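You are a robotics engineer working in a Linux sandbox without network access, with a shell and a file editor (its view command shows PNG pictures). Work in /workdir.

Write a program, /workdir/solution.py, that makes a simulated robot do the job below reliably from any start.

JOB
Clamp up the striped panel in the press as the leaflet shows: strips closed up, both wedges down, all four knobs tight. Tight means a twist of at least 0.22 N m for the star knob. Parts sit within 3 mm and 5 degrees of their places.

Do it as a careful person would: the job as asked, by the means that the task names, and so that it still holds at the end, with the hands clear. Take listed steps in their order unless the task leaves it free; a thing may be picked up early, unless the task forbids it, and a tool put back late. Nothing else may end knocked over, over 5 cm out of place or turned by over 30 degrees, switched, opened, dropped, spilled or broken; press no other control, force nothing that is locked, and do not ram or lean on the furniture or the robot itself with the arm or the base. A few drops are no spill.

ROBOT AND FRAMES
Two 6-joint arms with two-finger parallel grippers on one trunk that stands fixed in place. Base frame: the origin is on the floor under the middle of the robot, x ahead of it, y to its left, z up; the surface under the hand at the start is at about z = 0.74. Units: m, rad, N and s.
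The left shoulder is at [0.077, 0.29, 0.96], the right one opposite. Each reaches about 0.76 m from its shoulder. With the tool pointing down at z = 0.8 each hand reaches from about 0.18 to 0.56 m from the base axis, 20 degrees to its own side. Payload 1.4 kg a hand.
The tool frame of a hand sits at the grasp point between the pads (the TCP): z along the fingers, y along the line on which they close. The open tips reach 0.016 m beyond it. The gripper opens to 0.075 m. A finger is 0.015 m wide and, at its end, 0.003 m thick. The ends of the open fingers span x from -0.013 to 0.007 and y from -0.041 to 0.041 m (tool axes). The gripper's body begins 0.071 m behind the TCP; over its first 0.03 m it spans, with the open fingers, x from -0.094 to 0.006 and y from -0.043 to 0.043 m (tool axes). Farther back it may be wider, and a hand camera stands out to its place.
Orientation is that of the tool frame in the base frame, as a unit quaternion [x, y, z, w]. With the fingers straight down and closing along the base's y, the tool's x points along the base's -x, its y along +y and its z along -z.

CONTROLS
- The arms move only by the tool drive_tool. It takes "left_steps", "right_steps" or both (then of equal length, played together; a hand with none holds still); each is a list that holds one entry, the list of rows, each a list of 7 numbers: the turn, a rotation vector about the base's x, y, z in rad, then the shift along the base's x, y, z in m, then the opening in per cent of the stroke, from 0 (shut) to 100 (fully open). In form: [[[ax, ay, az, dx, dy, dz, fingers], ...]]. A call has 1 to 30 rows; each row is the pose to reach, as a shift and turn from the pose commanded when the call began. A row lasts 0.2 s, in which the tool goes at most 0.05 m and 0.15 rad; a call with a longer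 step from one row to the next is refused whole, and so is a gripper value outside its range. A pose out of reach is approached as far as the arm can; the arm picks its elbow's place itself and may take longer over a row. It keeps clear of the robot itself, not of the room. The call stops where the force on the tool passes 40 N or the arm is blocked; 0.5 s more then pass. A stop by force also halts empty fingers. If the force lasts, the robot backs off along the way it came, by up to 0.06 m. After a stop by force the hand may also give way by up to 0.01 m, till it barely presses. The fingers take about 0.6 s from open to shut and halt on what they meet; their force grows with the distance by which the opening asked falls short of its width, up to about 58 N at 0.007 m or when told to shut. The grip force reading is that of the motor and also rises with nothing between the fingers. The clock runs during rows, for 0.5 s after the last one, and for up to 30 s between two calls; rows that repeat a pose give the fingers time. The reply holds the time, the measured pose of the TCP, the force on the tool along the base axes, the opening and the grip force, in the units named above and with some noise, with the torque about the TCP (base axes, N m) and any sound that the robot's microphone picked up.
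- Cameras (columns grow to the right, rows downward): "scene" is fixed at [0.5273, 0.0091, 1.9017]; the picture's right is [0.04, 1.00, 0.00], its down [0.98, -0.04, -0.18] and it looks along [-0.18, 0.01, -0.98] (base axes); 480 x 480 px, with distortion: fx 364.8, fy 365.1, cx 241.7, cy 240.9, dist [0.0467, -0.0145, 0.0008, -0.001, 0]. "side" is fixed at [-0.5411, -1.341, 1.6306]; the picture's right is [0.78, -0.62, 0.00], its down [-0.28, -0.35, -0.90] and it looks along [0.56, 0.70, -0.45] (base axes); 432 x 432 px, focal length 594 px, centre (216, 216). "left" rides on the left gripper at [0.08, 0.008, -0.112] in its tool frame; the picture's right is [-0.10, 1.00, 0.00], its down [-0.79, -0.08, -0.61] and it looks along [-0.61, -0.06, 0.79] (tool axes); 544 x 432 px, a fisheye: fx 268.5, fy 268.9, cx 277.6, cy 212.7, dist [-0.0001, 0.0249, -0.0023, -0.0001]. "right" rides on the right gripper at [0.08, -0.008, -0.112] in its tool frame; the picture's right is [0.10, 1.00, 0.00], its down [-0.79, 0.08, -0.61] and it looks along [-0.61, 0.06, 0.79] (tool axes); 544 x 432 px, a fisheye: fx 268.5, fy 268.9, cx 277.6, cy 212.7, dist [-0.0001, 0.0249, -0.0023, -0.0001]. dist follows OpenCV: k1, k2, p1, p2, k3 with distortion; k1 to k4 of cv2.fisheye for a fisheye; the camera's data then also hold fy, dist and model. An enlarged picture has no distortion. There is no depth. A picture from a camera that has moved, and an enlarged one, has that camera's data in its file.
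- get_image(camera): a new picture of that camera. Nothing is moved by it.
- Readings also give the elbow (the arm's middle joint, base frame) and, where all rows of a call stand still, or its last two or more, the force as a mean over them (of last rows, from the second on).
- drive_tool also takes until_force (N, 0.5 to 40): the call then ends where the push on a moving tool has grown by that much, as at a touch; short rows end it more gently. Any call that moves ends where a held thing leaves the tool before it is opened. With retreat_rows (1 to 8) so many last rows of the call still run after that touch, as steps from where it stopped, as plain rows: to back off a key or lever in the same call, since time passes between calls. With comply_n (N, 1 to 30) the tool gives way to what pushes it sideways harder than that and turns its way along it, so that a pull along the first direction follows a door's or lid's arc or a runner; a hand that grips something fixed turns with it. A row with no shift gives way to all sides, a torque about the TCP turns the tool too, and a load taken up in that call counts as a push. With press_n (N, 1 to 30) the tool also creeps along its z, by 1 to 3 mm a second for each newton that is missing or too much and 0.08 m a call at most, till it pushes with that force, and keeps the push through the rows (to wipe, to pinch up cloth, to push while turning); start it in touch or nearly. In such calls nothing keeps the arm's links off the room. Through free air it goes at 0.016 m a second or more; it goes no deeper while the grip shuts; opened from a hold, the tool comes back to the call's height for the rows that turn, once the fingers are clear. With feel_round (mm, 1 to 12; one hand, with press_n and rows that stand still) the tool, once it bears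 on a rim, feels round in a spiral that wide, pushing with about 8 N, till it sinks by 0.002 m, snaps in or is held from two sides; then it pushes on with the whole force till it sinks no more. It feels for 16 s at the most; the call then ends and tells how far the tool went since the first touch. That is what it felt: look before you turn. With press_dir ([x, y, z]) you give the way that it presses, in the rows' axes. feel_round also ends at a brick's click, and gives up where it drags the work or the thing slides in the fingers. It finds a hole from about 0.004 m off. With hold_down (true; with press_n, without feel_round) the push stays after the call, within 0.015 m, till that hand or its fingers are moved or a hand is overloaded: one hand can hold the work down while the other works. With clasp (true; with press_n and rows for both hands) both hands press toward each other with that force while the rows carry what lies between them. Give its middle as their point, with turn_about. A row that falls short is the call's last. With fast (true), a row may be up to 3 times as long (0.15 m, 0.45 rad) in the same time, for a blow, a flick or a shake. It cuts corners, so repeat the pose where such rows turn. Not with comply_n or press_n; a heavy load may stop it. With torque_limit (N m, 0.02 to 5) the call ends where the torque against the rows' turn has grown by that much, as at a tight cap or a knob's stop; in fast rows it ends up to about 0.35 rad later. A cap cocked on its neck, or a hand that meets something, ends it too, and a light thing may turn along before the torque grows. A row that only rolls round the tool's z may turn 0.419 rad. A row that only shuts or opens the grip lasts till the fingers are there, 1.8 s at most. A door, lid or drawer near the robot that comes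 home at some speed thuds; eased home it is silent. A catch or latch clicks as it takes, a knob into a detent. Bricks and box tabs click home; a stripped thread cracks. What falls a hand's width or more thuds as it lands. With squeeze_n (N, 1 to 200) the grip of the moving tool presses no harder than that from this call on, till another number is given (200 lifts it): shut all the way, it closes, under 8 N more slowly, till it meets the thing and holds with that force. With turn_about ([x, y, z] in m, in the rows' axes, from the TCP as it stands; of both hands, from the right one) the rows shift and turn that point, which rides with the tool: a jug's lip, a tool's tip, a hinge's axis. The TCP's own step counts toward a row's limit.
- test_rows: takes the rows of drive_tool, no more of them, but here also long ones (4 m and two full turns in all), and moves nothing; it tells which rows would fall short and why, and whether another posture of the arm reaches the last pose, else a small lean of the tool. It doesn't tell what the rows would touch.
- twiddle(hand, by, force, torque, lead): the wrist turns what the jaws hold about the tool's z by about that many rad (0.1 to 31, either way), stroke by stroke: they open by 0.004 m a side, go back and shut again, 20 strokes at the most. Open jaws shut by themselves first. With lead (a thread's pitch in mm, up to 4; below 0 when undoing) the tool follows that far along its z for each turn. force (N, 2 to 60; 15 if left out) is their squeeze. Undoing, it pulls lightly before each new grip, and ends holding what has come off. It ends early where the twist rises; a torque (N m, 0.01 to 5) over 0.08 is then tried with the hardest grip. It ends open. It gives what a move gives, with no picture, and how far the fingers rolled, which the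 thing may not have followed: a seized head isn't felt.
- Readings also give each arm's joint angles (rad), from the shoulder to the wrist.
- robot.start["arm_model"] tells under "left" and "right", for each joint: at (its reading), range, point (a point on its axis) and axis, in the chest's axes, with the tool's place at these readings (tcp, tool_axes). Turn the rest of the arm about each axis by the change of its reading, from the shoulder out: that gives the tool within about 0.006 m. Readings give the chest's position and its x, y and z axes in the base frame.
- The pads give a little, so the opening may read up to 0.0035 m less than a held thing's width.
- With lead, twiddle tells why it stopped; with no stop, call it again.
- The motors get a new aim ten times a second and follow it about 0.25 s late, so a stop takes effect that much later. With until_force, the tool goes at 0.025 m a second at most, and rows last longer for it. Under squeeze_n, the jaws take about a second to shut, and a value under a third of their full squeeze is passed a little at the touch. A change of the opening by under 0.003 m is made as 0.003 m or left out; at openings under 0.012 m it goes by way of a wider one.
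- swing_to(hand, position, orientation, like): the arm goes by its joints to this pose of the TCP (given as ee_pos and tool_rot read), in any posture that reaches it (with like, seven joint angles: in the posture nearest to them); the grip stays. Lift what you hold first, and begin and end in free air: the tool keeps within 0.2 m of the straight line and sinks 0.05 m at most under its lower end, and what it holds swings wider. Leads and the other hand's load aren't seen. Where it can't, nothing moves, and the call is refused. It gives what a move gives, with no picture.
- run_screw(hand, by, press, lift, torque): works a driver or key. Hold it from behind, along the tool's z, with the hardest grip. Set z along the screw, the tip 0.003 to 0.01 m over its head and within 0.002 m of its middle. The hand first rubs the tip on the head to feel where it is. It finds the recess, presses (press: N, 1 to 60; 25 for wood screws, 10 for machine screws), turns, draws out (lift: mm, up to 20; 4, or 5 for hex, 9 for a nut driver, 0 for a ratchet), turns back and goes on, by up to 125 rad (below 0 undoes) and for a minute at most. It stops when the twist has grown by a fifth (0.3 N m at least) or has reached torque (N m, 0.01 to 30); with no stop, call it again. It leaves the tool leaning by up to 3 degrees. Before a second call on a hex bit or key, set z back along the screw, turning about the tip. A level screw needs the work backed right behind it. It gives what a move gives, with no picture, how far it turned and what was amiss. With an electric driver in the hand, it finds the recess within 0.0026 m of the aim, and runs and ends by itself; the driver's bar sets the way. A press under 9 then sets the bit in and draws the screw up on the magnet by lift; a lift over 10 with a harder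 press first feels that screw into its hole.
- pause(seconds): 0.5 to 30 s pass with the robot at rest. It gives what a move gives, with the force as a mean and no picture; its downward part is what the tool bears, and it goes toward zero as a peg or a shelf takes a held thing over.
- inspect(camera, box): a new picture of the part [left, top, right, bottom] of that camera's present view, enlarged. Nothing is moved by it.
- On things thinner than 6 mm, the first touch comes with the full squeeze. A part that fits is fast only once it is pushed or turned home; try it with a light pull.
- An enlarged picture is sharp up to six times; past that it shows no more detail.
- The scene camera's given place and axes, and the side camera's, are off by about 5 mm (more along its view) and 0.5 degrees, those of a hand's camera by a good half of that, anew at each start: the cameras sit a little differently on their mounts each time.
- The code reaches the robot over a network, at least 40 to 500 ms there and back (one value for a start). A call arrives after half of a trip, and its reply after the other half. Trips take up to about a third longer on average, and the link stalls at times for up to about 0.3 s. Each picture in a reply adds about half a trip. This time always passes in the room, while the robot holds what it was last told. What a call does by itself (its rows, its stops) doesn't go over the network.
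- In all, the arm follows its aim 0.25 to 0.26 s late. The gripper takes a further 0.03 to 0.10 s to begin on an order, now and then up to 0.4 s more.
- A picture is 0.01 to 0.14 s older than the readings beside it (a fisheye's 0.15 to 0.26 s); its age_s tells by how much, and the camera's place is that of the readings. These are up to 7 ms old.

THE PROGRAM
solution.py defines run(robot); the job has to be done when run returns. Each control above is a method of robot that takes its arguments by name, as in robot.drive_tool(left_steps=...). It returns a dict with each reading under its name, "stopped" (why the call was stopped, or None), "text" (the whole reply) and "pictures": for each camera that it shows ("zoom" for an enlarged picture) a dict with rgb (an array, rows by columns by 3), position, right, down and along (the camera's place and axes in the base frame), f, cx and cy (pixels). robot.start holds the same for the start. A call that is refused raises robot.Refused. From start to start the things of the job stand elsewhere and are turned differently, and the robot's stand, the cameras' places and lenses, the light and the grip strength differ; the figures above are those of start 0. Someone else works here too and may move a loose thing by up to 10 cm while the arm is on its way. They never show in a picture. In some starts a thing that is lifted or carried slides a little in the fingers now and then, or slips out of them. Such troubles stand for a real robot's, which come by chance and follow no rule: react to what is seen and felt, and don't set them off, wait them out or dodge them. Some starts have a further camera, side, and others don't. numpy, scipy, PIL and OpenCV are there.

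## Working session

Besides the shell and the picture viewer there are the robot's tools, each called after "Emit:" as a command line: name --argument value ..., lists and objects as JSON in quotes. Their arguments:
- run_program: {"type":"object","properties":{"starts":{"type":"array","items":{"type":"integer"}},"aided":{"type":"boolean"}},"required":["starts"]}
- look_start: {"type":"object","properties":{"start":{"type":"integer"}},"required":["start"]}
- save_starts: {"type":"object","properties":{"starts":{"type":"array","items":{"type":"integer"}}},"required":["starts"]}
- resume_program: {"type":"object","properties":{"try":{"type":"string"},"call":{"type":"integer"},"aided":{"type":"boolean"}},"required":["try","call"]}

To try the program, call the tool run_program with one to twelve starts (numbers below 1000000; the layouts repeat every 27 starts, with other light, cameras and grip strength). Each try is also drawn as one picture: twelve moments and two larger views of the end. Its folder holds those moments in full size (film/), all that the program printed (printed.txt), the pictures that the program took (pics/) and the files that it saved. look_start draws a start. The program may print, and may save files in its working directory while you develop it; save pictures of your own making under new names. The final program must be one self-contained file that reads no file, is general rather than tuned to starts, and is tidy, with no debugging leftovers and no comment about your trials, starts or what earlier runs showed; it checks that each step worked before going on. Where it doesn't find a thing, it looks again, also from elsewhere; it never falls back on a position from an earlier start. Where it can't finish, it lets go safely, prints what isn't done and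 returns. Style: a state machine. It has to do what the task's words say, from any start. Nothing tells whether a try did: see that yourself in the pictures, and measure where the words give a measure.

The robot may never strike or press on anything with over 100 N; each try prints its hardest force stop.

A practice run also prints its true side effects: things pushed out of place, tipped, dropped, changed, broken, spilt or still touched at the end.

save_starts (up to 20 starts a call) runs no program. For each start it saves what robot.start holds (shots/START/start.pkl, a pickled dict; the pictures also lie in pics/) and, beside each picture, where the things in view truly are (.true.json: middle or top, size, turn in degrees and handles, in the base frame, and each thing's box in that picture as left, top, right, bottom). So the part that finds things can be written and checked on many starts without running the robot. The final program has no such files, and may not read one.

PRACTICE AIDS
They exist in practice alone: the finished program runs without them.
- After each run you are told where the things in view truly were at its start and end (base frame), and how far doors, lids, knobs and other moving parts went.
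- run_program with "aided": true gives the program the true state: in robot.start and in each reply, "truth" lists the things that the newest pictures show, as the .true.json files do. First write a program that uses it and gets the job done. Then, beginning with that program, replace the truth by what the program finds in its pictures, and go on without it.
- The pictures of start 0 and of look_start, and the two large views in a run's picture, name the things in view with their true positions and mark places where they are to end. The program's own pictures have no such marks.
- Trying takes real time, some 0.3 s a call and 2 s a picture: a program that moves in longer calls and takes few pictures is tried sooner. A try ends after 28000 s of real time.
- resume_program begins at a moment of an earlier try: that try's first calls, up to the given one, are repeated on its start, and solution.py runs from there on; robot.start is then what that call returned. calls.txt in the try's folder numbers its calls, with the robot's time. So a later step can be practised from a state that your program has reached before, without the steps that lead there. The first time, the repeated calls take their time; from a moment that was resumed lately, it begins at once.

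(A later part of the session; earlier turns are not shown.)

```bash
cd /workdir; cat src/d_hand.py src/e_dev.py src/e_survey.py
```

```text
# ---------------------------------------------------------------- one arm

STROKE = 0.075
MOUNT = {"left": Pose((0.08, 0.008, -0.1117), rot([-0.4961, -0.5473, 1.6017])),
         "right": Pose((0.08, -0.008, -0.1113), rot([-0.5330, -0.4837, 1.4156]))}
PLAY = np.array([3.2, 1.0, 0.2, 0.6, 1.4, 1.0]) * 1e-3
FRICTION = np.array([4.5, 15.5, 9.0, 9.5, 9.7, 7.7]) * 1e-3
STIFFNESS = np.array([80.0, 80.0, 80.0, 10.0, 10.0, 10.0])
FLEX = np.array([0, 0.83, 0.12, 6.9, 7.8, 0]) * 1e-3
# What the readings leave out: joint offsets, the base's and the tip's twist, a passing twist, the wrist's flex.
ERROR_MEAN = np.r_[0, 3, 3, 22, 0, 0, 6, 0, -2, 0, -15, 0, np.zeros(13)] * 1e-3
PASSING = np.r_[[0.5] * 3, [1.7] * 3] * 1e-3
ERROR_SPREAD = np.r_[np.r_[5, 7, 4, 35, 16, 30, 15, 13, 6, 7, 9, 12, 2.5, 2.5, 2.5, 6, 6, 6] * 1e-3, PASSING, 2.5e-3]

FINGER_OUTLINES = np.array([[[3.8, 0.1, 15.2], [-4.4, 0, 15.0], [-6.7, 0, 14.4], [-19.0, 0, 0.2], [-31.0, 0.7, -13.4]],
                            [[3.8, 0.1, 15.2], [6.5, 1.5, 12.4], [6.4, 2.9, 5.2], [6.7, 6.4, -15.4], [8.8, 11.2, -29.7]]]) * 1e-3
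FINGER_SECTIONS = np.array([[-6, 5, 2, 16], [-13, 7, 3, 8], [-33, 7, 6.5, -15], [-80, 10, 26, -68]]) * 1e-3
TRUNK = Shape([box(-0.1, 0.165, -0.436, 0.436, 0.795, 0.857)],
              solids=[post(SHOULDER_X, s * SHOULDER_Y, 0.06, 0.857, 1.0) for s in (-1, 1)], step=0.01)
# The room that the robot itself keeps free round a hand, whatever its opening.
BULK = Shape([box(-0.095, 0.010, -0.062, 0.062, -0.085, -0.042)], step=0.01, solids=[
    np.r_[box(-0.013, 0.007, -0.047, 0.047, 0.015, 0.016), box(-0.06, 0.01, -0.062, 0.062, -0.043, -0.042)],
    box(-0.085, -0.005, -0.045, 0.045, -0.21, -0.085), box(0.06, 0.103, -0.022, 0.022, -0.133, -0.1)])
_HANDS = {}


class Trouble(Exception):
    """A step did not go as planned."""


def hand_shape(width):
    """The gripper and its camera in the tool's frame, with the fingers' outlines as edges."""
    key = round(width, 4)
    if key not in _HANDS:
        solids = [box(-0.094, 0.010, -0.045, 0.045, -0.105, -0.066), box(-0.085, -0.005, -0.04, 0.04, -0.21, -0.105),
                  box(-0.0105, 0.0105, -0.027, 0.027, -0.023, -0.001) @ rot(0.657 * Y) + [0.08, 0, -0.1115]]
        curves = []
        for s in (-1, 1):
            sections = [[[x, s * (key / 2 + y), z] for x in (x0, x1) for y in (0, thick)] for x0, x1, thick, z in FINGER_SECTIONS]
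            solids += [np.array(sections[0] + sections[1] + sections[2]), np.array(sections[2] + sections[3])]
            for outline in (FINGER_OUTLINES + [0, key / 2, 0]) * [1, s, 1]:
                curves += [line_samples(a, b, 0.001) for a, b in zip(outline, outline[1:])]
        _HANDS[key] = shape = Shape(curves=curves, solids=solids)
        shape.skin = np.r_[shape.corners, shape.P[::5]]
    return _HANDS[key]


def gravity_torque(side, q):
    tool, points, axes = chain(side, q)
    centres = np.r_[(points[1:4] + points[2:5]) / 2, tool([[-0.044, 0, -0.09]])]
    carried = np.array([11.8, 9.8, 4.4, 9.8]) * (np.arange(6)[:, None] <= [1, 2, 3, 5])
    lever = carried @ centres - carried.sum(1)[:, None] * points
    return axes[:, 1] * lever[:, 0] - axes[:, 0] * lever[:, 1]


class Hand:
    """Moves one arm by its joints, and learns from its camera where the readings are wrong."""

    def __init__(self, robot, name):
        self.robot, self.name, self.side = robot, name, SIDE[name]
        self.mount, self.lens = MOUNT[name], View(robot.start["pictures"][name])
        self.rest = Pose((0.08, 0.47 * self.side, 1.0), tool_axes(1.45 * self.side))
        self.errors, self.cov = ERROR_MEAN.copy(), np.diag(ERROR_SPREAD ** 2)
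        self.lead = np.array([-FRICTION, FRICTION]) + [0, -0.0007, -0.0023, 0.0009, 0, 0]
        self.q = np.delete(robot.start[name + "_joint angles"], 2)
        self._read(robot.start)
        self.aim, self.looked_at = self.motors.copy(), self.q
        self.opening, self.parked = STROKE, False
        self.held = self.grasp = self.slip = None

    def _read(self, reply):
        q = np.delete(reply[self.name + "_joint angles"], 2)
        told = Pose(reply[self.name + "_ee_pos"], Rotation.from_quat(reply[self.name + "_tool_rot"]).as_matrix())
        weight = np.r_[[5e3] * 3, [1e3] * 3]
        self.motors = q + np.linalg.lstsq(np.r_[jacobian(self.side, q) * weight[:, None], np.eye(6) * 2e3],
                                          np.r_[forward(self.side, q).twist_to(told) * weight, np.zeros(6)], rcond=None)[0]
        self.q = np.clip(self.q, self.motors - PLAY, self.motors + PLAY)
        self.width = reply[self.name + "_grip_width"]
        self.force, self.moment = np.array(reply[self.name + "_ft_force"]), np.array(reply[self.name + "_moment"])

    # ---- where the tool truly is

    def _model(self, errors):
        base = Pose().nudged(errors[6:12], shoulder(self.side))
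        return base, Pose.of(errors[12:18] + errors[18:24]), FLEX + np.eye(6)[3] * errors[24]

    def tool_at(self, q, errors=None):
        errors = self.errors if errors is None else errors
        base, tip, flex = self._model(errors)
        return base @ forward(self.side, q + errors[:6] + flex * gravity_torque(self.side, q)) @ tip

    @property
    def tool(self):
        return self.tool_at(self.q)

    def solve(self, pose, room=0.0):
        """The joint readings that bring the tool to this pose, or None."""
        base, tip, flex = self._model(self.errors)
        q = inverse(self.side, base.inv @ pose @ tip.inv)
        if q is not None:
            q = q - self.errors[:6]
            q = q - flex * gravity_torque(self.side, q)
        return q if joint_room(q) >= room else None

    def trunk_gap(self, q, held=None, grasp=None):
        """How near the hand, and what it holds, come to the robot's own trunk."""
        told = forward(self.side, q)
        bodies = [(BULK, told)] + ([(held.shape, told @ grasp)] if held else [])
        return min(gap_between(TRUNK, shape, pose, 0.02) for shape, pose in bodies)

    def picture(self, zoom=None):
        if zoom is None:
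            return View(self.robot.get_image(camera=self.name)["pictures"][self.name])
        return View(self.robot.inspect(camera=self.name, box=zoom)["pictures"]["zoom"])

    def box_round(self, point, size):
        """The part of the camera's view, so many pixels wide, that shows the point."""
        middle = np.clip(self.lens.pixels((self.tool @ self.mount).inv(point)), size / 2, self.lens.size - size / 2)
        return [int(a) for a in (*(middle - size / 2), *(middle + size / 2))]

    def camera_spread(self):
        """The camera's expected pose and the twists by which the errors may move it."""
        keep = np.exp(-np.linalg.norm(self.q - self.looked_at) / 0.4 - 0.1)
        fade = np.r_[np.ones(18), [keep] * 6, 1]
        self.errors, self.looked_at = self.errors * fade, self.q
        self.cov = self.cov * np.outer(fade, fade) + np.diag(np.r_[np.zeros(18), (1 - keep ** 2) * PASSING ** 2, 0])
        camera = self.tool @ self.mount
        return camera, np.array([camera.twist_to(self.tool_at(self.q, self.errors + 0.01 * e) @ self.mount) / 0.01
                                 for e in np.linalg.cholesky(self.cov).T]).T

    def learn(self, match):
        root, own = np.linalg.cholesky(self.cov), match.own
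        n = len(root)
        self.errors = self.errors + root @ match.z[own][:n]
        self.cov = root @ (match.cov[own, own][:n, :n] + 1e-4 * np.eye(n)) @ root.T

    def find_fingers(self):
        """Measure the camera's place on its mount from the fingers' outlines."""
        fingers = Item(hand_shape(self.width), Pose(), outline=True)
        match = Match([self.picture([180, 130, 376, 286])], MOUNT[self.name], loose(0.0025, 0.004), [fingers]).search(4, 2400)
        if fingers.agree > 0.6:
            self.mount = match.camera
        return fingers.agree > 0.6

    # ---- moving

    def park(self):
        if not self.parked:
            self.anchor(self.rest)
            self.parked = True

    def anchor(self, told):
        """Swing to a pose of the readings, which also makes the commanded pose known again."""
        turn, aim = Rotation.from_matrix(told.R).as_quat(), inverse(self.side, told)
        try:
            self._read(self.robot.swing_to(hand=self.name, position=told.p.tolist(), orientation=turn.tolist(),
                                           like=np.insert(aim, 2, 0).tolist()))
        except self.robot.Refused as refusal:
            self.aim = self.motors.copy()
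            raise Trouble(f"the {self.name} arm cannot swing: {refusal}")
        self.aim = aim

    def _drive(self, aims, **options):
        """Command these joint angles, one a row, with more rows wherever a step is too long."""
        poses = [forward(self.side, self.aim)]
        for a, b in zip([self.aim] + aims, aims):
            step = poses[-1].twist_to(forward(self.side, b))
            n = int(max(np.linalg.norm(step[:3]) / 0.043, np.linalg.norm(step[3:]) / 0.13)) + 1
            poses += [forward(self.side, a + (b - a) * (k + 1) / n) for k in range(n)]
        fingers = float(np.clip(100 * self.opening / STROKE, 0, 100))
        self.parked = False
        for first in range(0, len(poses) - 1, 30):
            rows = [np.roll(poses[first].twist_to(pose), 3).tolist() + [fingers] for pose in poses[first + 1:first + 31]]
            reply = self.robot.drive_tool(**{self.name + "_steps": [rows]}, **options)
            self._read(reply)
            if reply["stopped"]:
                self.aim = self.motors.copy()
                raise Trouble(f"the {self.name} arm stopped: {reply['stopped']}")
            if "out of reach" in reply["text"]:
                self.anchor(poses[first:first + 31][-1])
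        self.aim = aims[-1]

    def _give(self, q, force):
        """How far the joints' aims must lie ahead for the tool to exert this force and moment."""
        force = np.array(force, float)
        if self.held:
            tool, weight = forward(self.side, q), self.held.weight * Z
            force += np.r_[weight, np.cross(tool.R @ self.grasp(self.held.shape.middle), weight)]
        return jacobian(self.side, q).T @ force / STIFFNESS

    def can_push(self, pose, force):
        q = self.solve(pose)
        if q is None:
            return False
        aim = q + self._give(q, force)
        return joint_room(aim) > -0.02 and self.trunk_gap(aim) > 0.005

    def follow(self, path, force=np.zeros(6), ramp=None, learn=0.25, **options):
        """Run through joint angles, leading each joint by its play and friction, and end exerting the force."""
        last, motors, aims = self.q, self.motors, []
        lead = np.clip(self.aim - motors - self._give(last, np.zeros(6)), *self.lead)
        for k, q in enumerate(path):
            moves = np.abs(q - last) > 4e-4
            ahead = np.where(moves, q + PLAY * np.sign(q - last), motors)
            lead = np.clip(lead + 5 * (ahead - motors), *self.lead)
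            last, motors = np.where(moves, q, last), ahead
            aims.append(motors + lead + self._give(q, force * min((k + 1) / (ramp or len(path)), 1)))
        self._drive(aims, **options)
        note("move", self.name, len(path), "dq", (self.q - path[-1]) * 1e3, "dp", (self.tool.p - self.tool_at(path[-1]).p) * 1e3, "F", self.force, self.moment, "w", self.width)  #D
        self.lead -= learn * np.clip(self.motors - motors, -0.01, 0.01) * (self.lead == lead)

    def line(self, start, poses, step, turn=0.08):
        """Joint angles along straight lines through the poses, or None if any is out of reach."""
        path = []
        for a, b in zip([start] + list(poses), poses):
            twist = a.twist_to(b)
            n = int(max(np.linalg.norm(twist[:3]) / step, np.linalg.norm(twist[3:]) / turn)) + 1
            path += [self.solve(a.nudged(twist * (k + 1) / n), -0.04) for k in range(n)]
        return None if any(q is None for q in path) else path

    def move(self, *poses, step=0.008, **options):
        path = self.line(self.tool, poses, step)
        if path is None:
            raise Trouble(f"the {self.name} arm cannot reach")
        self.follow(path, **options)

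    def arrive(self, pose, last):
        """Go on to the pose, allowing for the miss at the last one; near full stretch the arm follows loosely."""
        for _ in range(2):
            miss = self.tool.p - last.p
            last = pose.shifted(-miss * np.clip(np.linalg.norm(miss) / 0.002 - 0.6, 0, 0.8))
            self.move(last if self.solve(last, -0.04) is not None else pose, step=0.004)
            if np.linalg.norm(self.tool.p - pose.p) < 0.0025:
                return

    def set_opening(self, width):
        self.opening = min(width, STROKE)
        self._drive([self.aim])
class DEV:  #D
    n = 0  #D
    hook = staticmethod(lambda job, state: None)  #D
    @staticmethod  #D
    def show(m):  #D
        import dev  #D
        DEV.n += 1; note("  pic", DEV.n)  #D
        cv2.imwrite(f"m{DEV.n:03d}.jpg", dev.grid([dev.draw(m, k, 1.5) for k in range(len(m.views))], len(m.views))[..., ::-1], [1, 85])  #D


# ---------------------------------------------------------------- surveying the bench

WEIGHT = {"wide ash": 1.0, "narrow ash": 0.65, "wide walnut": 0.8, "narrow walnut": 0.6, "bar": 1.0, "wedge": 0.2, "knob": 0.2}
COUNT = {"wide ash": 2, "narrow ash": 2, "wide walnut": 1, "narrow walnut": 2, "bar": 2, "wedge": 2, "knob": 4}
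CELL = 0.002
# Each wood against the mat, in logarithms: its brightness, its red over green and its green over blue.
WOODS = {"ash": (0.84, 0.22, 0.06), "walnut": (0.03, 0.40, 0.04), "bar": (0.53, 0.36, 0.25)}


class Thing:
    def __init__(self, kind, pose, shape=None):
        self.kind, self.pose, self.shape, self.weight = kind, pose, shape or SHAPES[kind], WEIGHT.get(kind, 0)
        self.sighted = self.oriented = False
        self.twist = 0.0

    @property
    def doubt(self):
        """How far off its pose may be; less once a hand's camera has sighted it."""
        return lying(0.001, 0.0003 / self.shape.radius + 0.003) * (1 if self.sighted else 2.5) if self.weight else FIXED

    @property
    def middle(self):
        return self.pose(self.shape.middle)

    def gap(self, shape, pose, beyond):
        """How near another shape at that pose comes to this thing."""
        return gap_between(self.shape, shape, self.pose.inv @ pose, beyond)


def sweep(view, camera, shape, middle, reach, yaws):
    """The level pose near the middle at which the shape's edges best meet those in the picture."""
    shifts = np.array([[x, y, 0] for x in np.arange(-reach[0], reach[0], 0.005) for y in np.arange(-reach[1], reach[1], 0.005)])
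    best = (-1, None)
    for yaw in yaws:
        pose = Pose.flat(*middle, BENCH, yaw)
        eye = pose.inv(camera.p)
        P, T = shape.edges(eye)
        keep = np.flatnonzero(~shape.hides(P, eye))
        keep = keep[::len(keep) // 150 + 1]
        C = camera.inv(pose(P[keep]))
        tangent = np.einsum("nij,nj->ni", view.gradient(C), T[keep] @ pose.R.T @ camera.R)
        facing = np.round(np.arctan2(tangent[:, 0], -tangent[:, 1]) * 8 / np.pi).astype(int) % 8
        uv = np.round(view.pixels(C + (shifts @ camera.R)[:, None])).astype(int).clip(0, view.size - 1)
        score = np.exp(-view.edge_maps[facing, uv[..., 1], uv[..., 0]] ** 2 / 3).mean(1)
        best = max(best, (score.max(), pose.shifted(shifts[score.argmax()])), key=lambda e: e[0])
    return best[1]


def prism(outline, height):
    """An upright solid on the bench over the outline."""
    foot = outline * [1, 1, 0] + BENCH * Z
    return Shape(curves=[line_samples(a + height * Z, b + height * Z, 0.01) for a, b in zip(foot, np.roll(foot, 1, 0))],
                 solids=[np.r_[foot, foot + height * Z]])


def blur(image, sigma):
    return cv2.GaussianBlur(np.float32(image), (0, 0), sigma)


class Plan:
    """The scene camera's pictures, redrawn from straight above at one height and sorted by colour against the mat."""

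    def __init__(self, views, camera, corner, height):
        self.camera, self.corner, self.level = camera, corner, BENCH + height
        rows, columns = np.mgrid[:750, :1220]
        C = camera.inv(self.place(rows / 2 - 0.25, columns / 2 - 0.25))
        image = np.zeros(C.shape, np.float32)
        for view in views:
            uv, shown = np.float32(view.pixels(C)), view.shows(C, 1)
            image[shown] = cv2.remap(view.rgb, uv[..., 0], uv[..., 1], cv2.INTER_LINEAR)[shown]
        self.fine = np.log(image[..., :2].mean(-1) + 20)
        image = np.log(cv2.resize(image, None, fx=0.5, fy=0.5, interpolation=cv2.INTER_AREA) + 6)
        red = image[..., 0] - image[..., 1]
        mat = np.abs(red - np.percentile(red, 25)) < 0.12
        for _ in range(2):
            usual = blur(image * mat[..., None], 20) / (blur(mat, 20)[..., None] + 1e-9)
            self.colour = np.where(blur(mat, 20)[..., None] > 1e-4, image - usual, 1)
            red = self.colour[..., 0] - self.colour[..., 1]
            mat &= (np.abs(red) < 0.1) & (np.abs(self.colour[..., 1]) < 0.35)
        bright = self.colour[..., 1]
        foreign = np.maximum(np.clip((red - 0.09) / 0.12, 0, 1), np.clip((bright - 0.35) / 0.15, 0, 1))
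        traits = np.stack([bright, red, self.colour[..., 1] - self.colour[..., 2]], -1)
        likeness = np.array([1 / (1 + (((traits - wood) / [0.15, 0.1, 0.06]) ** 2).sum(-1)) ** 3 for wood in WOODS.values()])
        self.tones = dict(zip(WOODS, foreign * likeness / likeness.sum(0)), any=foreign)
        self.tones["wedge"] = foreign - self.tones["walnut"]
        self.tones["knob"] = np.maximum(foreign, np.clip(-bright / 0.3, 0, 1))
        _, labels, stats, _ = cv2.connectedComponentsWithStats(cv2.erode(np.uint8(mat), np.ones((3, 3))))
        large = np.flatnonzero(stats[1:, cv2.CC_STAT_AREA] > 3000) + 1
        outline = cv2.boxPoints(cv2.minAreaRect(np.argwhere(np.isin(labels, large))[:, ::-1].astype(np.int32)))
        self.outline = self.place(*outline.T[::-1])
        self.mat = cv2.fillConvexPoly(np.zeros(mat.shape, np.uint8), np.int32(np.round(outline)), 1) > 0
        self.known = np.zeros(mat.shape, bool)

    def place(self, row, column):
        return np.stack(np.broadcast_arrays(self.corner[0] + row * CELL, self.corner[1] + column * CELL, self.level), -1)

    def shadow(self, shape, pose, grow=0):
        """The cells that a shape covers, as the camera sees it."""
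        mask = np.zeros(self.mat.shape, np.uint8)
        for piece in shape.pieces:
            ray = pose(piece) - self.camera.p
            cells = ((self.camera.p + ray * (self.level - self.camera.p[2]) / ray[:, 2:])[:, :2] - self.corner) / CELL
            cv2.fillConvexPoly(mask, cv2.convexHull(np.int32(np.round(cells[:, ::-1] * 16))), 1, shift=4)
        return cv2.dilate(mask, cv2.getStructuringElement(cv2.MORPH_ELLIPSE, (2 * grow + 1,) * 2)) > 0

    def contrast(self, tone):
        """Positive on that tone, negative off it, and zero off the mat or under what is already known."""
        area = 0.4 * self.mat + 0.6 * cv2.dilate(np.uint8(self.mat), np.ones((19, 19)))
        return np.float32((2 * self.tones[tone] - 1) * area * ~self.known)

    def fills(self, thing):
        """How well the thing's shadow stands out from the mat, with bare mat all round."""
        inner, outer = (self.shadow(thing.shape, thing.pose, grow) for grow in (0, 3))
        own = self.contrast(thing.kind.split()[-1])
        filled, around = np.maximum(own, self.contrast("any"))[inner], np.minimum(own, self.contrast("any"))[outer & ~inner]
        return (filled.sum() / (len(filled) + 1) - around.sum() / (len(around) + 1)) / 2

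    def rods(self, tone, length):
        """Poses at which a rod of that length and tone seems to lie."""
        contrast, n = self.contrast(tone), int(length / CELL) - 2 | 1
        best, yaws = np.full(contrast.shape, -1, np.float32), np.zeros(contrast.shape)
        for yaw in np.arange(0, 180, 2):
            turn = cv2.getRotationMatrix2D((305, 187), -float(yaw), 1) + [[0, 0, 55], [0, 0, 173]]
            turned = cv2.warpAffine(contrast, turn, (720, 720))
            body, ends = cv2.blur(turned, (11, n)), cv2.blur(turned, (9, 5))
            sides = cv2.blur(turned, (3, n))
            score = (body - 0.15 * (np.roll(ends, n // 2 + 8, 0) + np.roll(ends, -n // 2 - 7, 0))
                     - 0.1 * (np.roll(sides, 13, 1) + np.roll(sides, -13, 1)))
            score = cv2.warpAffine(cv2.blur(score, (5, 5)), turn, contrast.shape[::-1], flags=cv2.WARP_INVERSE_MAP | cv2.INTER_LINEAR)
            yaws[score > best] = np.radians(yaw)
            best = np.maximum(best, score)
        return [Pose.flat(*self.place(*at)[:2], BENCH, yaws[at]) for at in self.peaks(best, 0.4, 10)]

    def lumps(self, tone, radius):
        """Places at which a round lump of that size and tone seems to lie."""
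        r = np.hypot(*np.mgrid[-20:21, -20:21]) * CELL
        inside, around = r < radius, (r > radius + 0.011) & (r < radius + 0.02)
        score = cv2.filter2D(self.contrast(tone), -1, inside / inside.sum() - 0.7 * around / around.sum())
        return [Pose.flat(*self.place(*at)[:2], BENCH) for at in self.peaks(score, 0.6, 5)]

    def rings(self):
        """Places of a bright ring with a dark eye, as on a knob."""
        r = np.hypot(*np.mgrid[-13:14, -13:14])
        eye, bright, dark = (cv2.filter2D(self.fine, -1, zone / zone.sum()) for zone in (r < 3.3, (r > 4.4) & (r < 6), (r > 8) & (r < 13)))
        score = np.minimum(bright - eye, bright - dark) * np.kron(self.contrast("any") != 0, np.ones((2, 2)))
        places = [self.place(row / 2 - 0.25, column / 2 - 0.25) for row, column in self.peaks(score, 0.2, 8)]
        return [Pose.flat(*(place + 0.0035 * (self.camera.p - place))[:2], BENCH) for place in places]

    def strangers(self):
        """The outlines of whatever lies on the mat and is not yet known."""
        free = cv2.erode(np.uint8(self.mat & ~self.known), np.ones((7, 7)), borderValue=1)
        blobs = cv2.morphologyEx(np.uint8(self.tones["any"] > 0.5) * free, cv2.MORPH_OPEN, np.ones((5, 5)))
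        return [self.place(*cv2.convexHull(contour)[:, 0].T[::-1])
                for contour in cv2.findContours(blobs, cv2.RETR_EXTERNAL, cv2.CHAIN_APPROX_SIMPLE)[0] if cv2.contourArea(contour) > 40]

    @staticmethod
    def peaks(score, least, most):
        cells = np.argwhere((score > least) & (score >= cv2.dilate(score, np.ones((11, 11)))))
        return sorted(map(tuple, cells), key=lambda at: -score[at])[:most]


class Survey:
    """Finds the things on the bench with the scene camera."""

    def __init__(self, robot):
        self.robot, self.camera, self.views, self.mat = robot, None, [], None

    def photograph(self, press=None):
        """Take the whole picture and enlargements of the bench round the press, which is found first if need be."""
        whole = View(self.robot.get_image(camera="scene")["pictures"]["scene"])
        self.views, camera = [whole], self.camera or whole.given
        pose = press.pose if press else sweep(whole, camera, SHAPES["press"], (0.5, 0), (0.2, 0.25), np.radians(np.arange(-15, 16, 3)))
        for x in (-0.26, 0.05):
            for y in (-0.64, -0.345, -0.05, 0.245):
                uv = whole.pixels(camera.inv(box(x, x + 0.31, y, y + 0.295, 0, 0.02) + pose.p))
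                low, high = np.clip(uv.min(0) - 2, 0, whole.size), np.clip(uv.max(0) + 2, 0, whole.size)
                if (high - low).min() > 20:
                    self.views.append(View(self.robot.inspect(camera="scene", box=[int(a) for a in (*low, *high)])["pictures"]["zoom"]))
        return pose

    def find_press(self):
        press = Item(SHAPES["press"], self.photograph(), lying(0.004, 0.02))
        match = Match(self.views, self.views[0].given, 0.012 * np.eye(6)[:, 2:3], [press]).search()
        if press.agree < 0.6:
            raise Trouble("the press is not in view")
        self.camera = match.camera
        return Thing("press", press.pose)

    def fit(self, kind, pose, spread, others):
        """The thing of that kind that fits best near the pose, and the share of its edges that is seen there."""
        item = Item(SHAPES[kind], pose, spread)
        near = [Item(other.shape, other.pose, measured=False) for other in others if other.gap(item.shape, pose, 0.1) < 0.1]
        Match(self.views, self.camera, FIXED, [item] + near).search(2, 240)
        return Thing(kind, item.pose), item.quality * min(item.seen / 30, 1)

    def find_leaflet(self, press):
        pose = sweep(self.views[0], self.camera, SHAPES["leaflet"], press.pose((0.24, 0, 0))[:2], (0.12, 0.28), np.radians(np.arange(-30, 31, 2)))
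        item = Item(SHAPES["leaflet"], pose, lying(0.004, 0.02))
        Match(self.views[:1], self.camera, FIXED, [item]).search()
        return [Thing("leaflet", item.pose)] if item.agree > 0.5 else []

    def find_loose(self, press, placed):
        """The leaflet, the parts that are not yet in the press, and whatever else stands on the mat."""
        found = self.find_leaflet(press)
        plan = Plan(self.views, self.camera, press.pose.p[:2] - [0.27, 0.66], 0.018)
        for thing in [press] + placed + found:
            plan.known |= plan.shadow(thing.shape, thing.pose, 2)

        taken = np.zeros(plan.known.shape, bool)

        def choose(guesses, least):
            rated = []
            for kind, pose, spread in guesses:
                thing, agree = self.fit(kind, pose, spread, [press] + found)
                rated.append((agree + plan.fills(thing), thing))
                note("  guess", kind, thing.pose.p[:2] * 1e3, round(np.degrees(thing.pose.yaw)), round(agree, 2), round(plan.fills(thing), 2))  #D
            for quality, thing in sorted(rated, key=lambda e: -e[0]):
                wanted = sum(other.kind == thing.kind for other in found + placed) < COUNT[thing.kind]
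                if quality > least and wanted and taken[plan.shadow(thing.shape, thing.pose)].mean() < 0.4:
                    found.append(thing)
                    thing.quality = quality  #D
                    taken[plan.shadow(thing.shape, thing.pose)] = True
                    plan.known |= plan.shadow(thing.shape, thing.pose, 1)

        choose([(kind, pose, lying(0.004, 0.015)) for wood in WOODS for pose in plan.rods(wood, 0.272 if wood == "bar" else 0.24)
                for kind in COUNT if kind.endswith(wood)], 1.0)
        choose([("knob", pose, lying(0.0015, 0.3)) for pose in plan.rings()], 1.0)
        choose([("wedge", pose.shifted(0.015 * (self.camera.p - pose.p) * [1, 1, 0]) @ Pose.flat(0, 0, 0, k * np.pi / 4), lying(0.003, 0.2))
                for pose in plan.lumps("wedge", 0.014) for k in range(8)], 1.0)
        self.plan = plan  #D
        self.mat = faces(np.r_[plan.outline - Z, plan.outline + Z])
        return found + [Thing("stranger", Pose(), prism(outline, 0.12)) for outline in plan.strangers()]
```

```bash
cd /workdir; cat src/c_fit.py; cat nt.sh nk.sh; ls; ls runs | tail -20
```

```text
# ---------------------------------------------------------------- matching shapes to pictures

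FIXED = np.zeros((6, 0))
RANDOM = np.random.default_rng(1)


def lying(shift, turn):
    """The spread of a thing that may slide and turn on a level surface."""
    return np.diag([shift, shift, 0, 0, 0, turn])[:, [0, 1, 5]]


def loose(shift, turn):
    return np.diag(np.r_[np.broadcast_to(shift, 3), np.broadcast_to(turn, 3)])


class Item:
    """A shape in a match. The spread's columns are its one-sigma twists; a rider moves with the camera.

    A match tells how much of its edges is in view (seen), which share of that meets an edge in the
    picture (agree), and that share for the edges that fix its least certain motion (firm).
    """

    def __init__(self, shape, pose, spread=FIXED, rides=False, measured=True, outline=False):
        self.shape, self.start, self.pose, self.spread = shape, pose, pose, spread
        self.rides, self.measured, self.outline = rides, measured, outline
        self.seen, self.agree, self.firm, self.found = 0, 0.0, 0.0, False

    @property
    def quality(self):
        return (self.agree + self.firm) / 2 if self.spread.size else self.agree


class Match:
    """Finds the camera's and the items' poses at which the items' edges meet those in the pictures."""

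    def __init__(self, views, camera, spread, items):
        self.views, self.start, self.camera, self.spread, self.items = views, camera, camera, spread, items
        ends = np.cumsum([spread.shape[1]] + [item.spread.shape[1] for item in items])
        self.own = slice(0, ends[0])
        for item, a, b in zip(items, ends, ends[1:]):
            item.own = slice(a, b)
        self.z = np.zeros(ends[-1])
        self.cov = np.eye(ends[-1])
        self.score = self.agree = 0.0
        self._place(self.z)
        self._sample()

    def _place(self, z):
        self.z = z
        self.camera = self.start.nudged(self.spread @ z[self.own])
        for item in self.items:
            item.pose = item.start.nudged(item.spread @ z[item.own])
            item.frame = self.start if item.rides else self.camera
            item.local = item.frame.inv @ item.pose

    def _sample(self):
        """Choose the edge points that are in view, each in the sharpest picture that shows it."""
        self.groups = []
        eyes = [item.local.inv for item in self.items]
        for item, eye in zip(self.items, eyes):
            if not item.measured:
                continue
            P, T = item.shape.edges(eye.p)
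            C = item.local(P)
            which = np.full(len(P), -1)
            for k, view in sorted(enumerate(self.views), key=lambda e: e[1].focal[0]):
                which[view.shows(C)] = k
            keep = np.flatnonzero(which >= 0)
            for other, inward in zip(self.items, eyes):
                if len(keep) and not item.outline:
                    keep = keep[~other.shape.hides(inward(C[keep]), inward.p)]
            for k, view in enumerate(self.views):
                mine = keep[which[keep] == k]
                if len(mine):
                    length = np.linalg.norm(view.pixels(item.local(P[mine] + 1e-3 * T[mine])) - view.pixels(C[mine]), axis=1)
                    self.groups.append((item, view, P[mine], T[mine], np.clip(length * 1.5, 0, 1)))

    def _project(self):
        """For each picture: the points' pixels, normals, weights, items and their motion per variable."""
        out = {}
        for item, view, P, T, weight in self.groups:
            C = item.local(P)
            uv, G = view.pixels(C), view.gradient(C)
            tangent = unit(np.einsum("nij,nj->ni", G, T @ item.local.R.T) + 1e-9)
            G = G @ item.frame.R.T
            J = np.zeros((len(P), 2, len(self.z)))
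            lever = P @ item.pose.R.T
            J[..., item.own] = np.concatenate([G, np.cross(lever[:, None], G)], 2) @ item.spread
            if not item.rides:
                lever = lever + item.pose.p - self.camera.p
                J[..., self.own] = -np.concatenate([G, np.cross(lever[:, None], G)], 2) @ self.spread
            owner = np.full(len(P), self.items.index(item))
            out.setdefault(view, []).append((uv, np.c_[-tangent[:, 1], tangent[:, 0]], weight, owner, J))
        return [(view, *(np.concatenate(x) for x in zip(*parts))) for view, parts in out.items()]

    def search(self, tries=3, crowd=1200):
        """Anneal a crowd of guesses on the edge maps, then refine the best distinct ones."""
        total = sum(len(group[2]) for group in self.groups)
        if total < 12:
            return self.refine()
        parts = []
        for view, uv, normal, weight, _, J in self._project():
            pick = RANDOM.random(len(uv)) < weight * 350 / total
            facing = np.round(np.arctan2(normal[pick, 1], normal[pick, 0]) * 8 / np.pi).astype(int) % 8
            parts.append((view, np.float32(uv[pick]), facing, np.float32(J[pick])))
        motion = np.concatenate([J.reshape(-1, len(self.z)) for *_, J in parts])
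        _, size, axes = np.linalg.svd(motion / np.sqrt(max(len(motion), 1) / 2), full_matrices=False)
        axes, size = axes[size > 1.0], size[size > 1.0]
        if not len(size):
            return self.refine()
        parts = [(view, uv, facing, J @ np.float32(axes.T)) for view, uv, facing, J in parts]

        def cost(guesses, blur):
            misses = []
            for view, uv, facing, J in parts:
                at = (uv[..., None] + J @ np.float32(guesses.T) + 0.5).astype(np.int32)
                x, y = np.clip(at[:, 0], 0, view.size[0] - 1), np.clip(at[:, 1], 0, view.size[1] - 1)
                misses.append(np.minimum(view.edge_maps[facing[:, None], y, x] / blur, 1))
            return np.concatenate(misses).mean(0) + 0.004 * (guesses ** 2).sum(1)

        guesses = RANDOM.normal(size=(2 * crowd, len(size))) * 1.2
        guesses[0] = 0
        for blur in np.geomspace(np.clip(size[0] * 0.6, 3, 14), 2.5, 6):
            best = guesses[np.argsort(cost(guesses, blur))[:crowd // 12]]
            step = np.minimum(blur * 0.45 / size, 0.6)
            guesses = np.r_[best, np.repeat(best, 11, 0) + RANDOM.normal(size=(11 * len(best), len(size))) * step]
        guesses = guesses[np.argsort(cost(guesses, 2.5))]
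        results = []
        for _ in range(tries):
            if len(guesses):
                self._place(guesses[0] @ axes)
                self.refine((5, 3, 2))
                results.append((self.score, self.z))
                guesses = guesses[np.linalg.norm((guesses - guesses[0]) * size, axis=1) > 4]
        self._place(max(results, key=lambda r: r[0])[1])
        return self.refine((3, 2, 2))

    def brightness(self, C):
        """The pictures' brightness at points in the camera's frame, or NaN where they are hidden."""
        points, shade = C.reshape(-1, 3), np.full(C.shape[:-1], np.nan).ravel()
        hidden = np.any([item.shape.hides(item.local.inv(points), item.local.inv.p) for item in self.items], 0)
        for view in self.views:
            uv, shown = np.float32(view.pixels(points)), view.shows(points) & ~hidden
            shade[shown] = cv2.remap(np.float32(view.rgb).mean(2), uv[:, :1], uv[:, 1:], cv2.INTER_LINEAR)[shown, 0]
        return shade.reshape(C.shape[:-1])

    def retry(self, item, starts, spread):
        """Search for one item alone, from other starts and more widely, and keep what fits better."""
        others = [Item(other.shape, item.frame @ other.local, measured=False) for other in self.items if other is not item]
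        rivals = [Item(item.shape, start, spread) for start in starts]
        for rival in rivals:
            Match(self.views, item.frame, FIXED, [rival] + others).search(3, 720)
        best = max(rivals, key=lambda rival: rival.quality * min(2 * rival.seen / item.seen, 1))
        if best.quality > item.quality + 0.03 and best.agree > item.agree + 0.03 and 2 * best.seen > item.seen:
            item.start, self.z[item.own] = best.pose, 0
            self._place(self.z)
            self.refine()

    def refine(self, reaches=(5, 3, 2, 2)):
        """Robust least squares on the colour steps found across the edges."""
        self._sample()
        for item in self.items:
            item.seen, item.agree, item.firm = 0, 0.0, 0.0
        if not self.groups:
            return self
        for reach in reaches:
            rows = [(np.einsum("ni,nik->nk", normal, J), weight, owner, *view.edge_peaks(uv, normal, reach))
                    for view, uv, normal, weight, owner, J in self._project()]
            A, weight, owner, offset, strength = (np.concatenate(x) for x in zip(*rows))
            trust = np.minimum(strength / 10, 1) * (strength / np.maximum(strength[:, :1], 1e-6)) ** 0.5
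            step = np.zeros(len(self.z))
            for width in np.geomspace(reach / 2, max(reach / 5, 0.5), 4):
                miss = offset - (A @ step)[:, None]
                pull = trust / (1 + (miss / width) ** 2) ** 2
                nearest = pull.argmax(1)[:, None]
                w = np.take_along_axis(pull, nearest, 1)[:, 0] * weight / max(width, 1.2) ** 2
                information = (A.T * w) @ A + np.eye(len(step))
                step = np.linalg.solve(information, A.T @ (w * np.take_along_axis(offset, nearest, 1)[:, 0]) - self.z)
            self._place(self.z + step)
        hit = ((np.abs(offset - (A @ step)[:, None]) < 1.0) & (strength > 3)).any(1) * weight
        for k, item in enumerate(self.items):
            item.seen = weight[owner == k].sum()
            item.agree = hit[owner == k].sum() / max(item.seen, 1)
            mine = A[owner == k, item.own]
            if mine.size:
                whole, met = ((mine.T * w[owner == k]) @ mine + np.eye(mine.shape[1]) for w in (weight, hit))
                item.firm = np.linalg.eigvals(np.linalg.solve(whole, met)).real.min()
        self.cov = np.linalg.inv(information)
        self.agree = hit.sum() / max(weight.sum(), 1)
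        self.score = self.agree - 0.002 * self.z @ self.z
        return self
#!/bin/bash
# nt.sh RUN [width] [extra exclude]
grep -v "^  pic \|^move\|^look\|grasp change\|  guess\|^gripped${3:+\|$3}" /workdir/runs/$1*/notes.txt | cut -c1-${2:-150}
#!/bin/bash
./nt.sh $1 ${2:-110} "$3" | awk '/^  twist/{printf "%s:%s ",$2,$3; t=1; next}/^knob turned/{printf "[%.0f %+.1f] ",$3,$7; t=1; next}{if(t)print ""; t=0; print}' | cut -c1-${4:-420}
__pycache__
build.sh
core.py
dev.py
exp_hand.py
lib.py
nk.sh
nt.sh
ov.py
pics
plot.py
runs
shots
solution.py
src
start0
tmp
tools_m.py
vis.py
029_start0
029_start1
029_start3
029_start4
029_start7
029_start8
030_start2
031_start3
032_start3
033_start3
034_start3
035_start2
036_start2
037_start2
038_start3
039_start3
040_start3
041_start3
042_start3
043_start3
```

```bash
cd /workdir; for r in 031 032 033 034; do echo == $r; ./nk.sh $r 90 "STATE\|FETCH\|^pick\|ACCEPT\|sunk\|seen \|^strip\|wedge\|GROOVE\|ratio\|retry" 600 | tail -14; done
```

```text
== 031
pushed, gap 0 1.0832
pushed, gap 1 0.3993
pushed, gap 2 0.4408
pushed, gap 3 1.0282
pushed, gap 4 0.8349
pushed, gap 5 1.3848
pushed, gap 6 0.8871
TROUBLE no room to put the knob down
TROUBLE no room to put the knob down
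TROUBLE no room to put the knob down
TROUBLE no room to put the knob down
TROUBLE no room to put the knob down
TROUBLE no room to put the knob down
== 032
TROUBLE the left arm fell short
SURVEY [('press', 0), ('leaflet', 0), ('stranger', 0), ('stranger', 0)]
STROKES [(8.5, 'left', 0.93, 15), (7.8, 'left', 0.84, 13)]
8.72:0.13 
CALL 572 drive_tool ['left hand out of reach, approached as far as the arm can: row 1 (row
TROUBLE the left arm fell short
SURVEY [('press', 0), ('leaflet', 0), ('stranger', 0), ('stranger', 0)]
STROKES [(8.5, 'left', 0.93, 15), (7.8, 'left', 0.84, 13)]
10.47:0.12 12.22:0.17 
CALL 599 drive_tool ['left hand out of reach, approached as far as the arm can: row 1 (row
TROUBLE the left arm fell short
SURVEY [('press', 0), ('leaflet', 0), ('stranger', 0), ('stranger', 0)]
STROKES [(8.5, 'left', 0.93, 15), (7.8, 'left', 0.84, 13)]
TROUBLE the left camera does not show what was expected
== 033
1.57 0.9 every row is in reach
1.57 0.5 every row is in reach
1.2 0.9 every row is in reach
1.2 0.5 every row is in reach
0.81 0.9 every row is in reach
0.81 0.5 every row is in reach
2.32 0.9 every row is in reach
2.32 0.5 every row is in reach
{'at': [-0.42499, 0.10245, 0.0, 1.68721, 1.36118, 1.59279, -0.42028], 'range': [[-2.58309,
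== 034
CALL 798 drive_tool ["left hand out of reach, approached as far as the arm can: row 1 (row
37.99:0.12 38.36:0.24 38.71:0.53 38.83:0.57 
STROKES [(27.0, 'right', 0.0, 31), (25.4, 'right', 0.15, 31)]
30.72:0.11 31.09:0.11 31.47:0.06 31.84:0.07 32.22:0.12 32.6:0.08 32.97:0.06 33.34:0.08 33.72:0.04 34.09:0.06 34.46:0.05 34.83:0.13 35.2:0.15 35.58:0.06 35.95:0.11 36.33:0.12 36.7:0.13 37.08:0.11 37.45:0.14 37.79:0.54 37.86:0.6 
STROKES [(28.2, 'right', 0.15, 31), (27.0, 'left', 0.0, 31)]
30.69:0.09 31.06:0.12 31.43:0.12 31.81:0.09 32.19:0.05 32.56:0.11 32.94:0.12 33.31:0.1 33.68:0.07 34.06:0.1 34.43:0.04 34.8:0.1 35.17:0.06 35.55:0.09 35.92:0.16 36.3:0.13 36.67:0.16 37.05:0.13 37.42:0.16 37.76:0.45 37.83:0.62 
STROKES [(8.0, 'right', 0.84, 13), (7.5, 'right', 0.93, 13)]
39.34:0.27 39.55:1.06 39.7:0.77 
STROKES [(6.8, 'left', 0.93, 13), (6.0, 'left', 0.84, 11)]
38.9:0.72 39.02:0.82 
STROKES [(27.0, 'right', 0.0, 31), (25.4, 'right', 0.15, 31)]
37.93:0.64 38.01:0.97 
STROKES [(28.2, 'right', 0.15, 31), (27.0, 'left', 0.0, 31)]
37.88:0.69 37.97:1.11 
```

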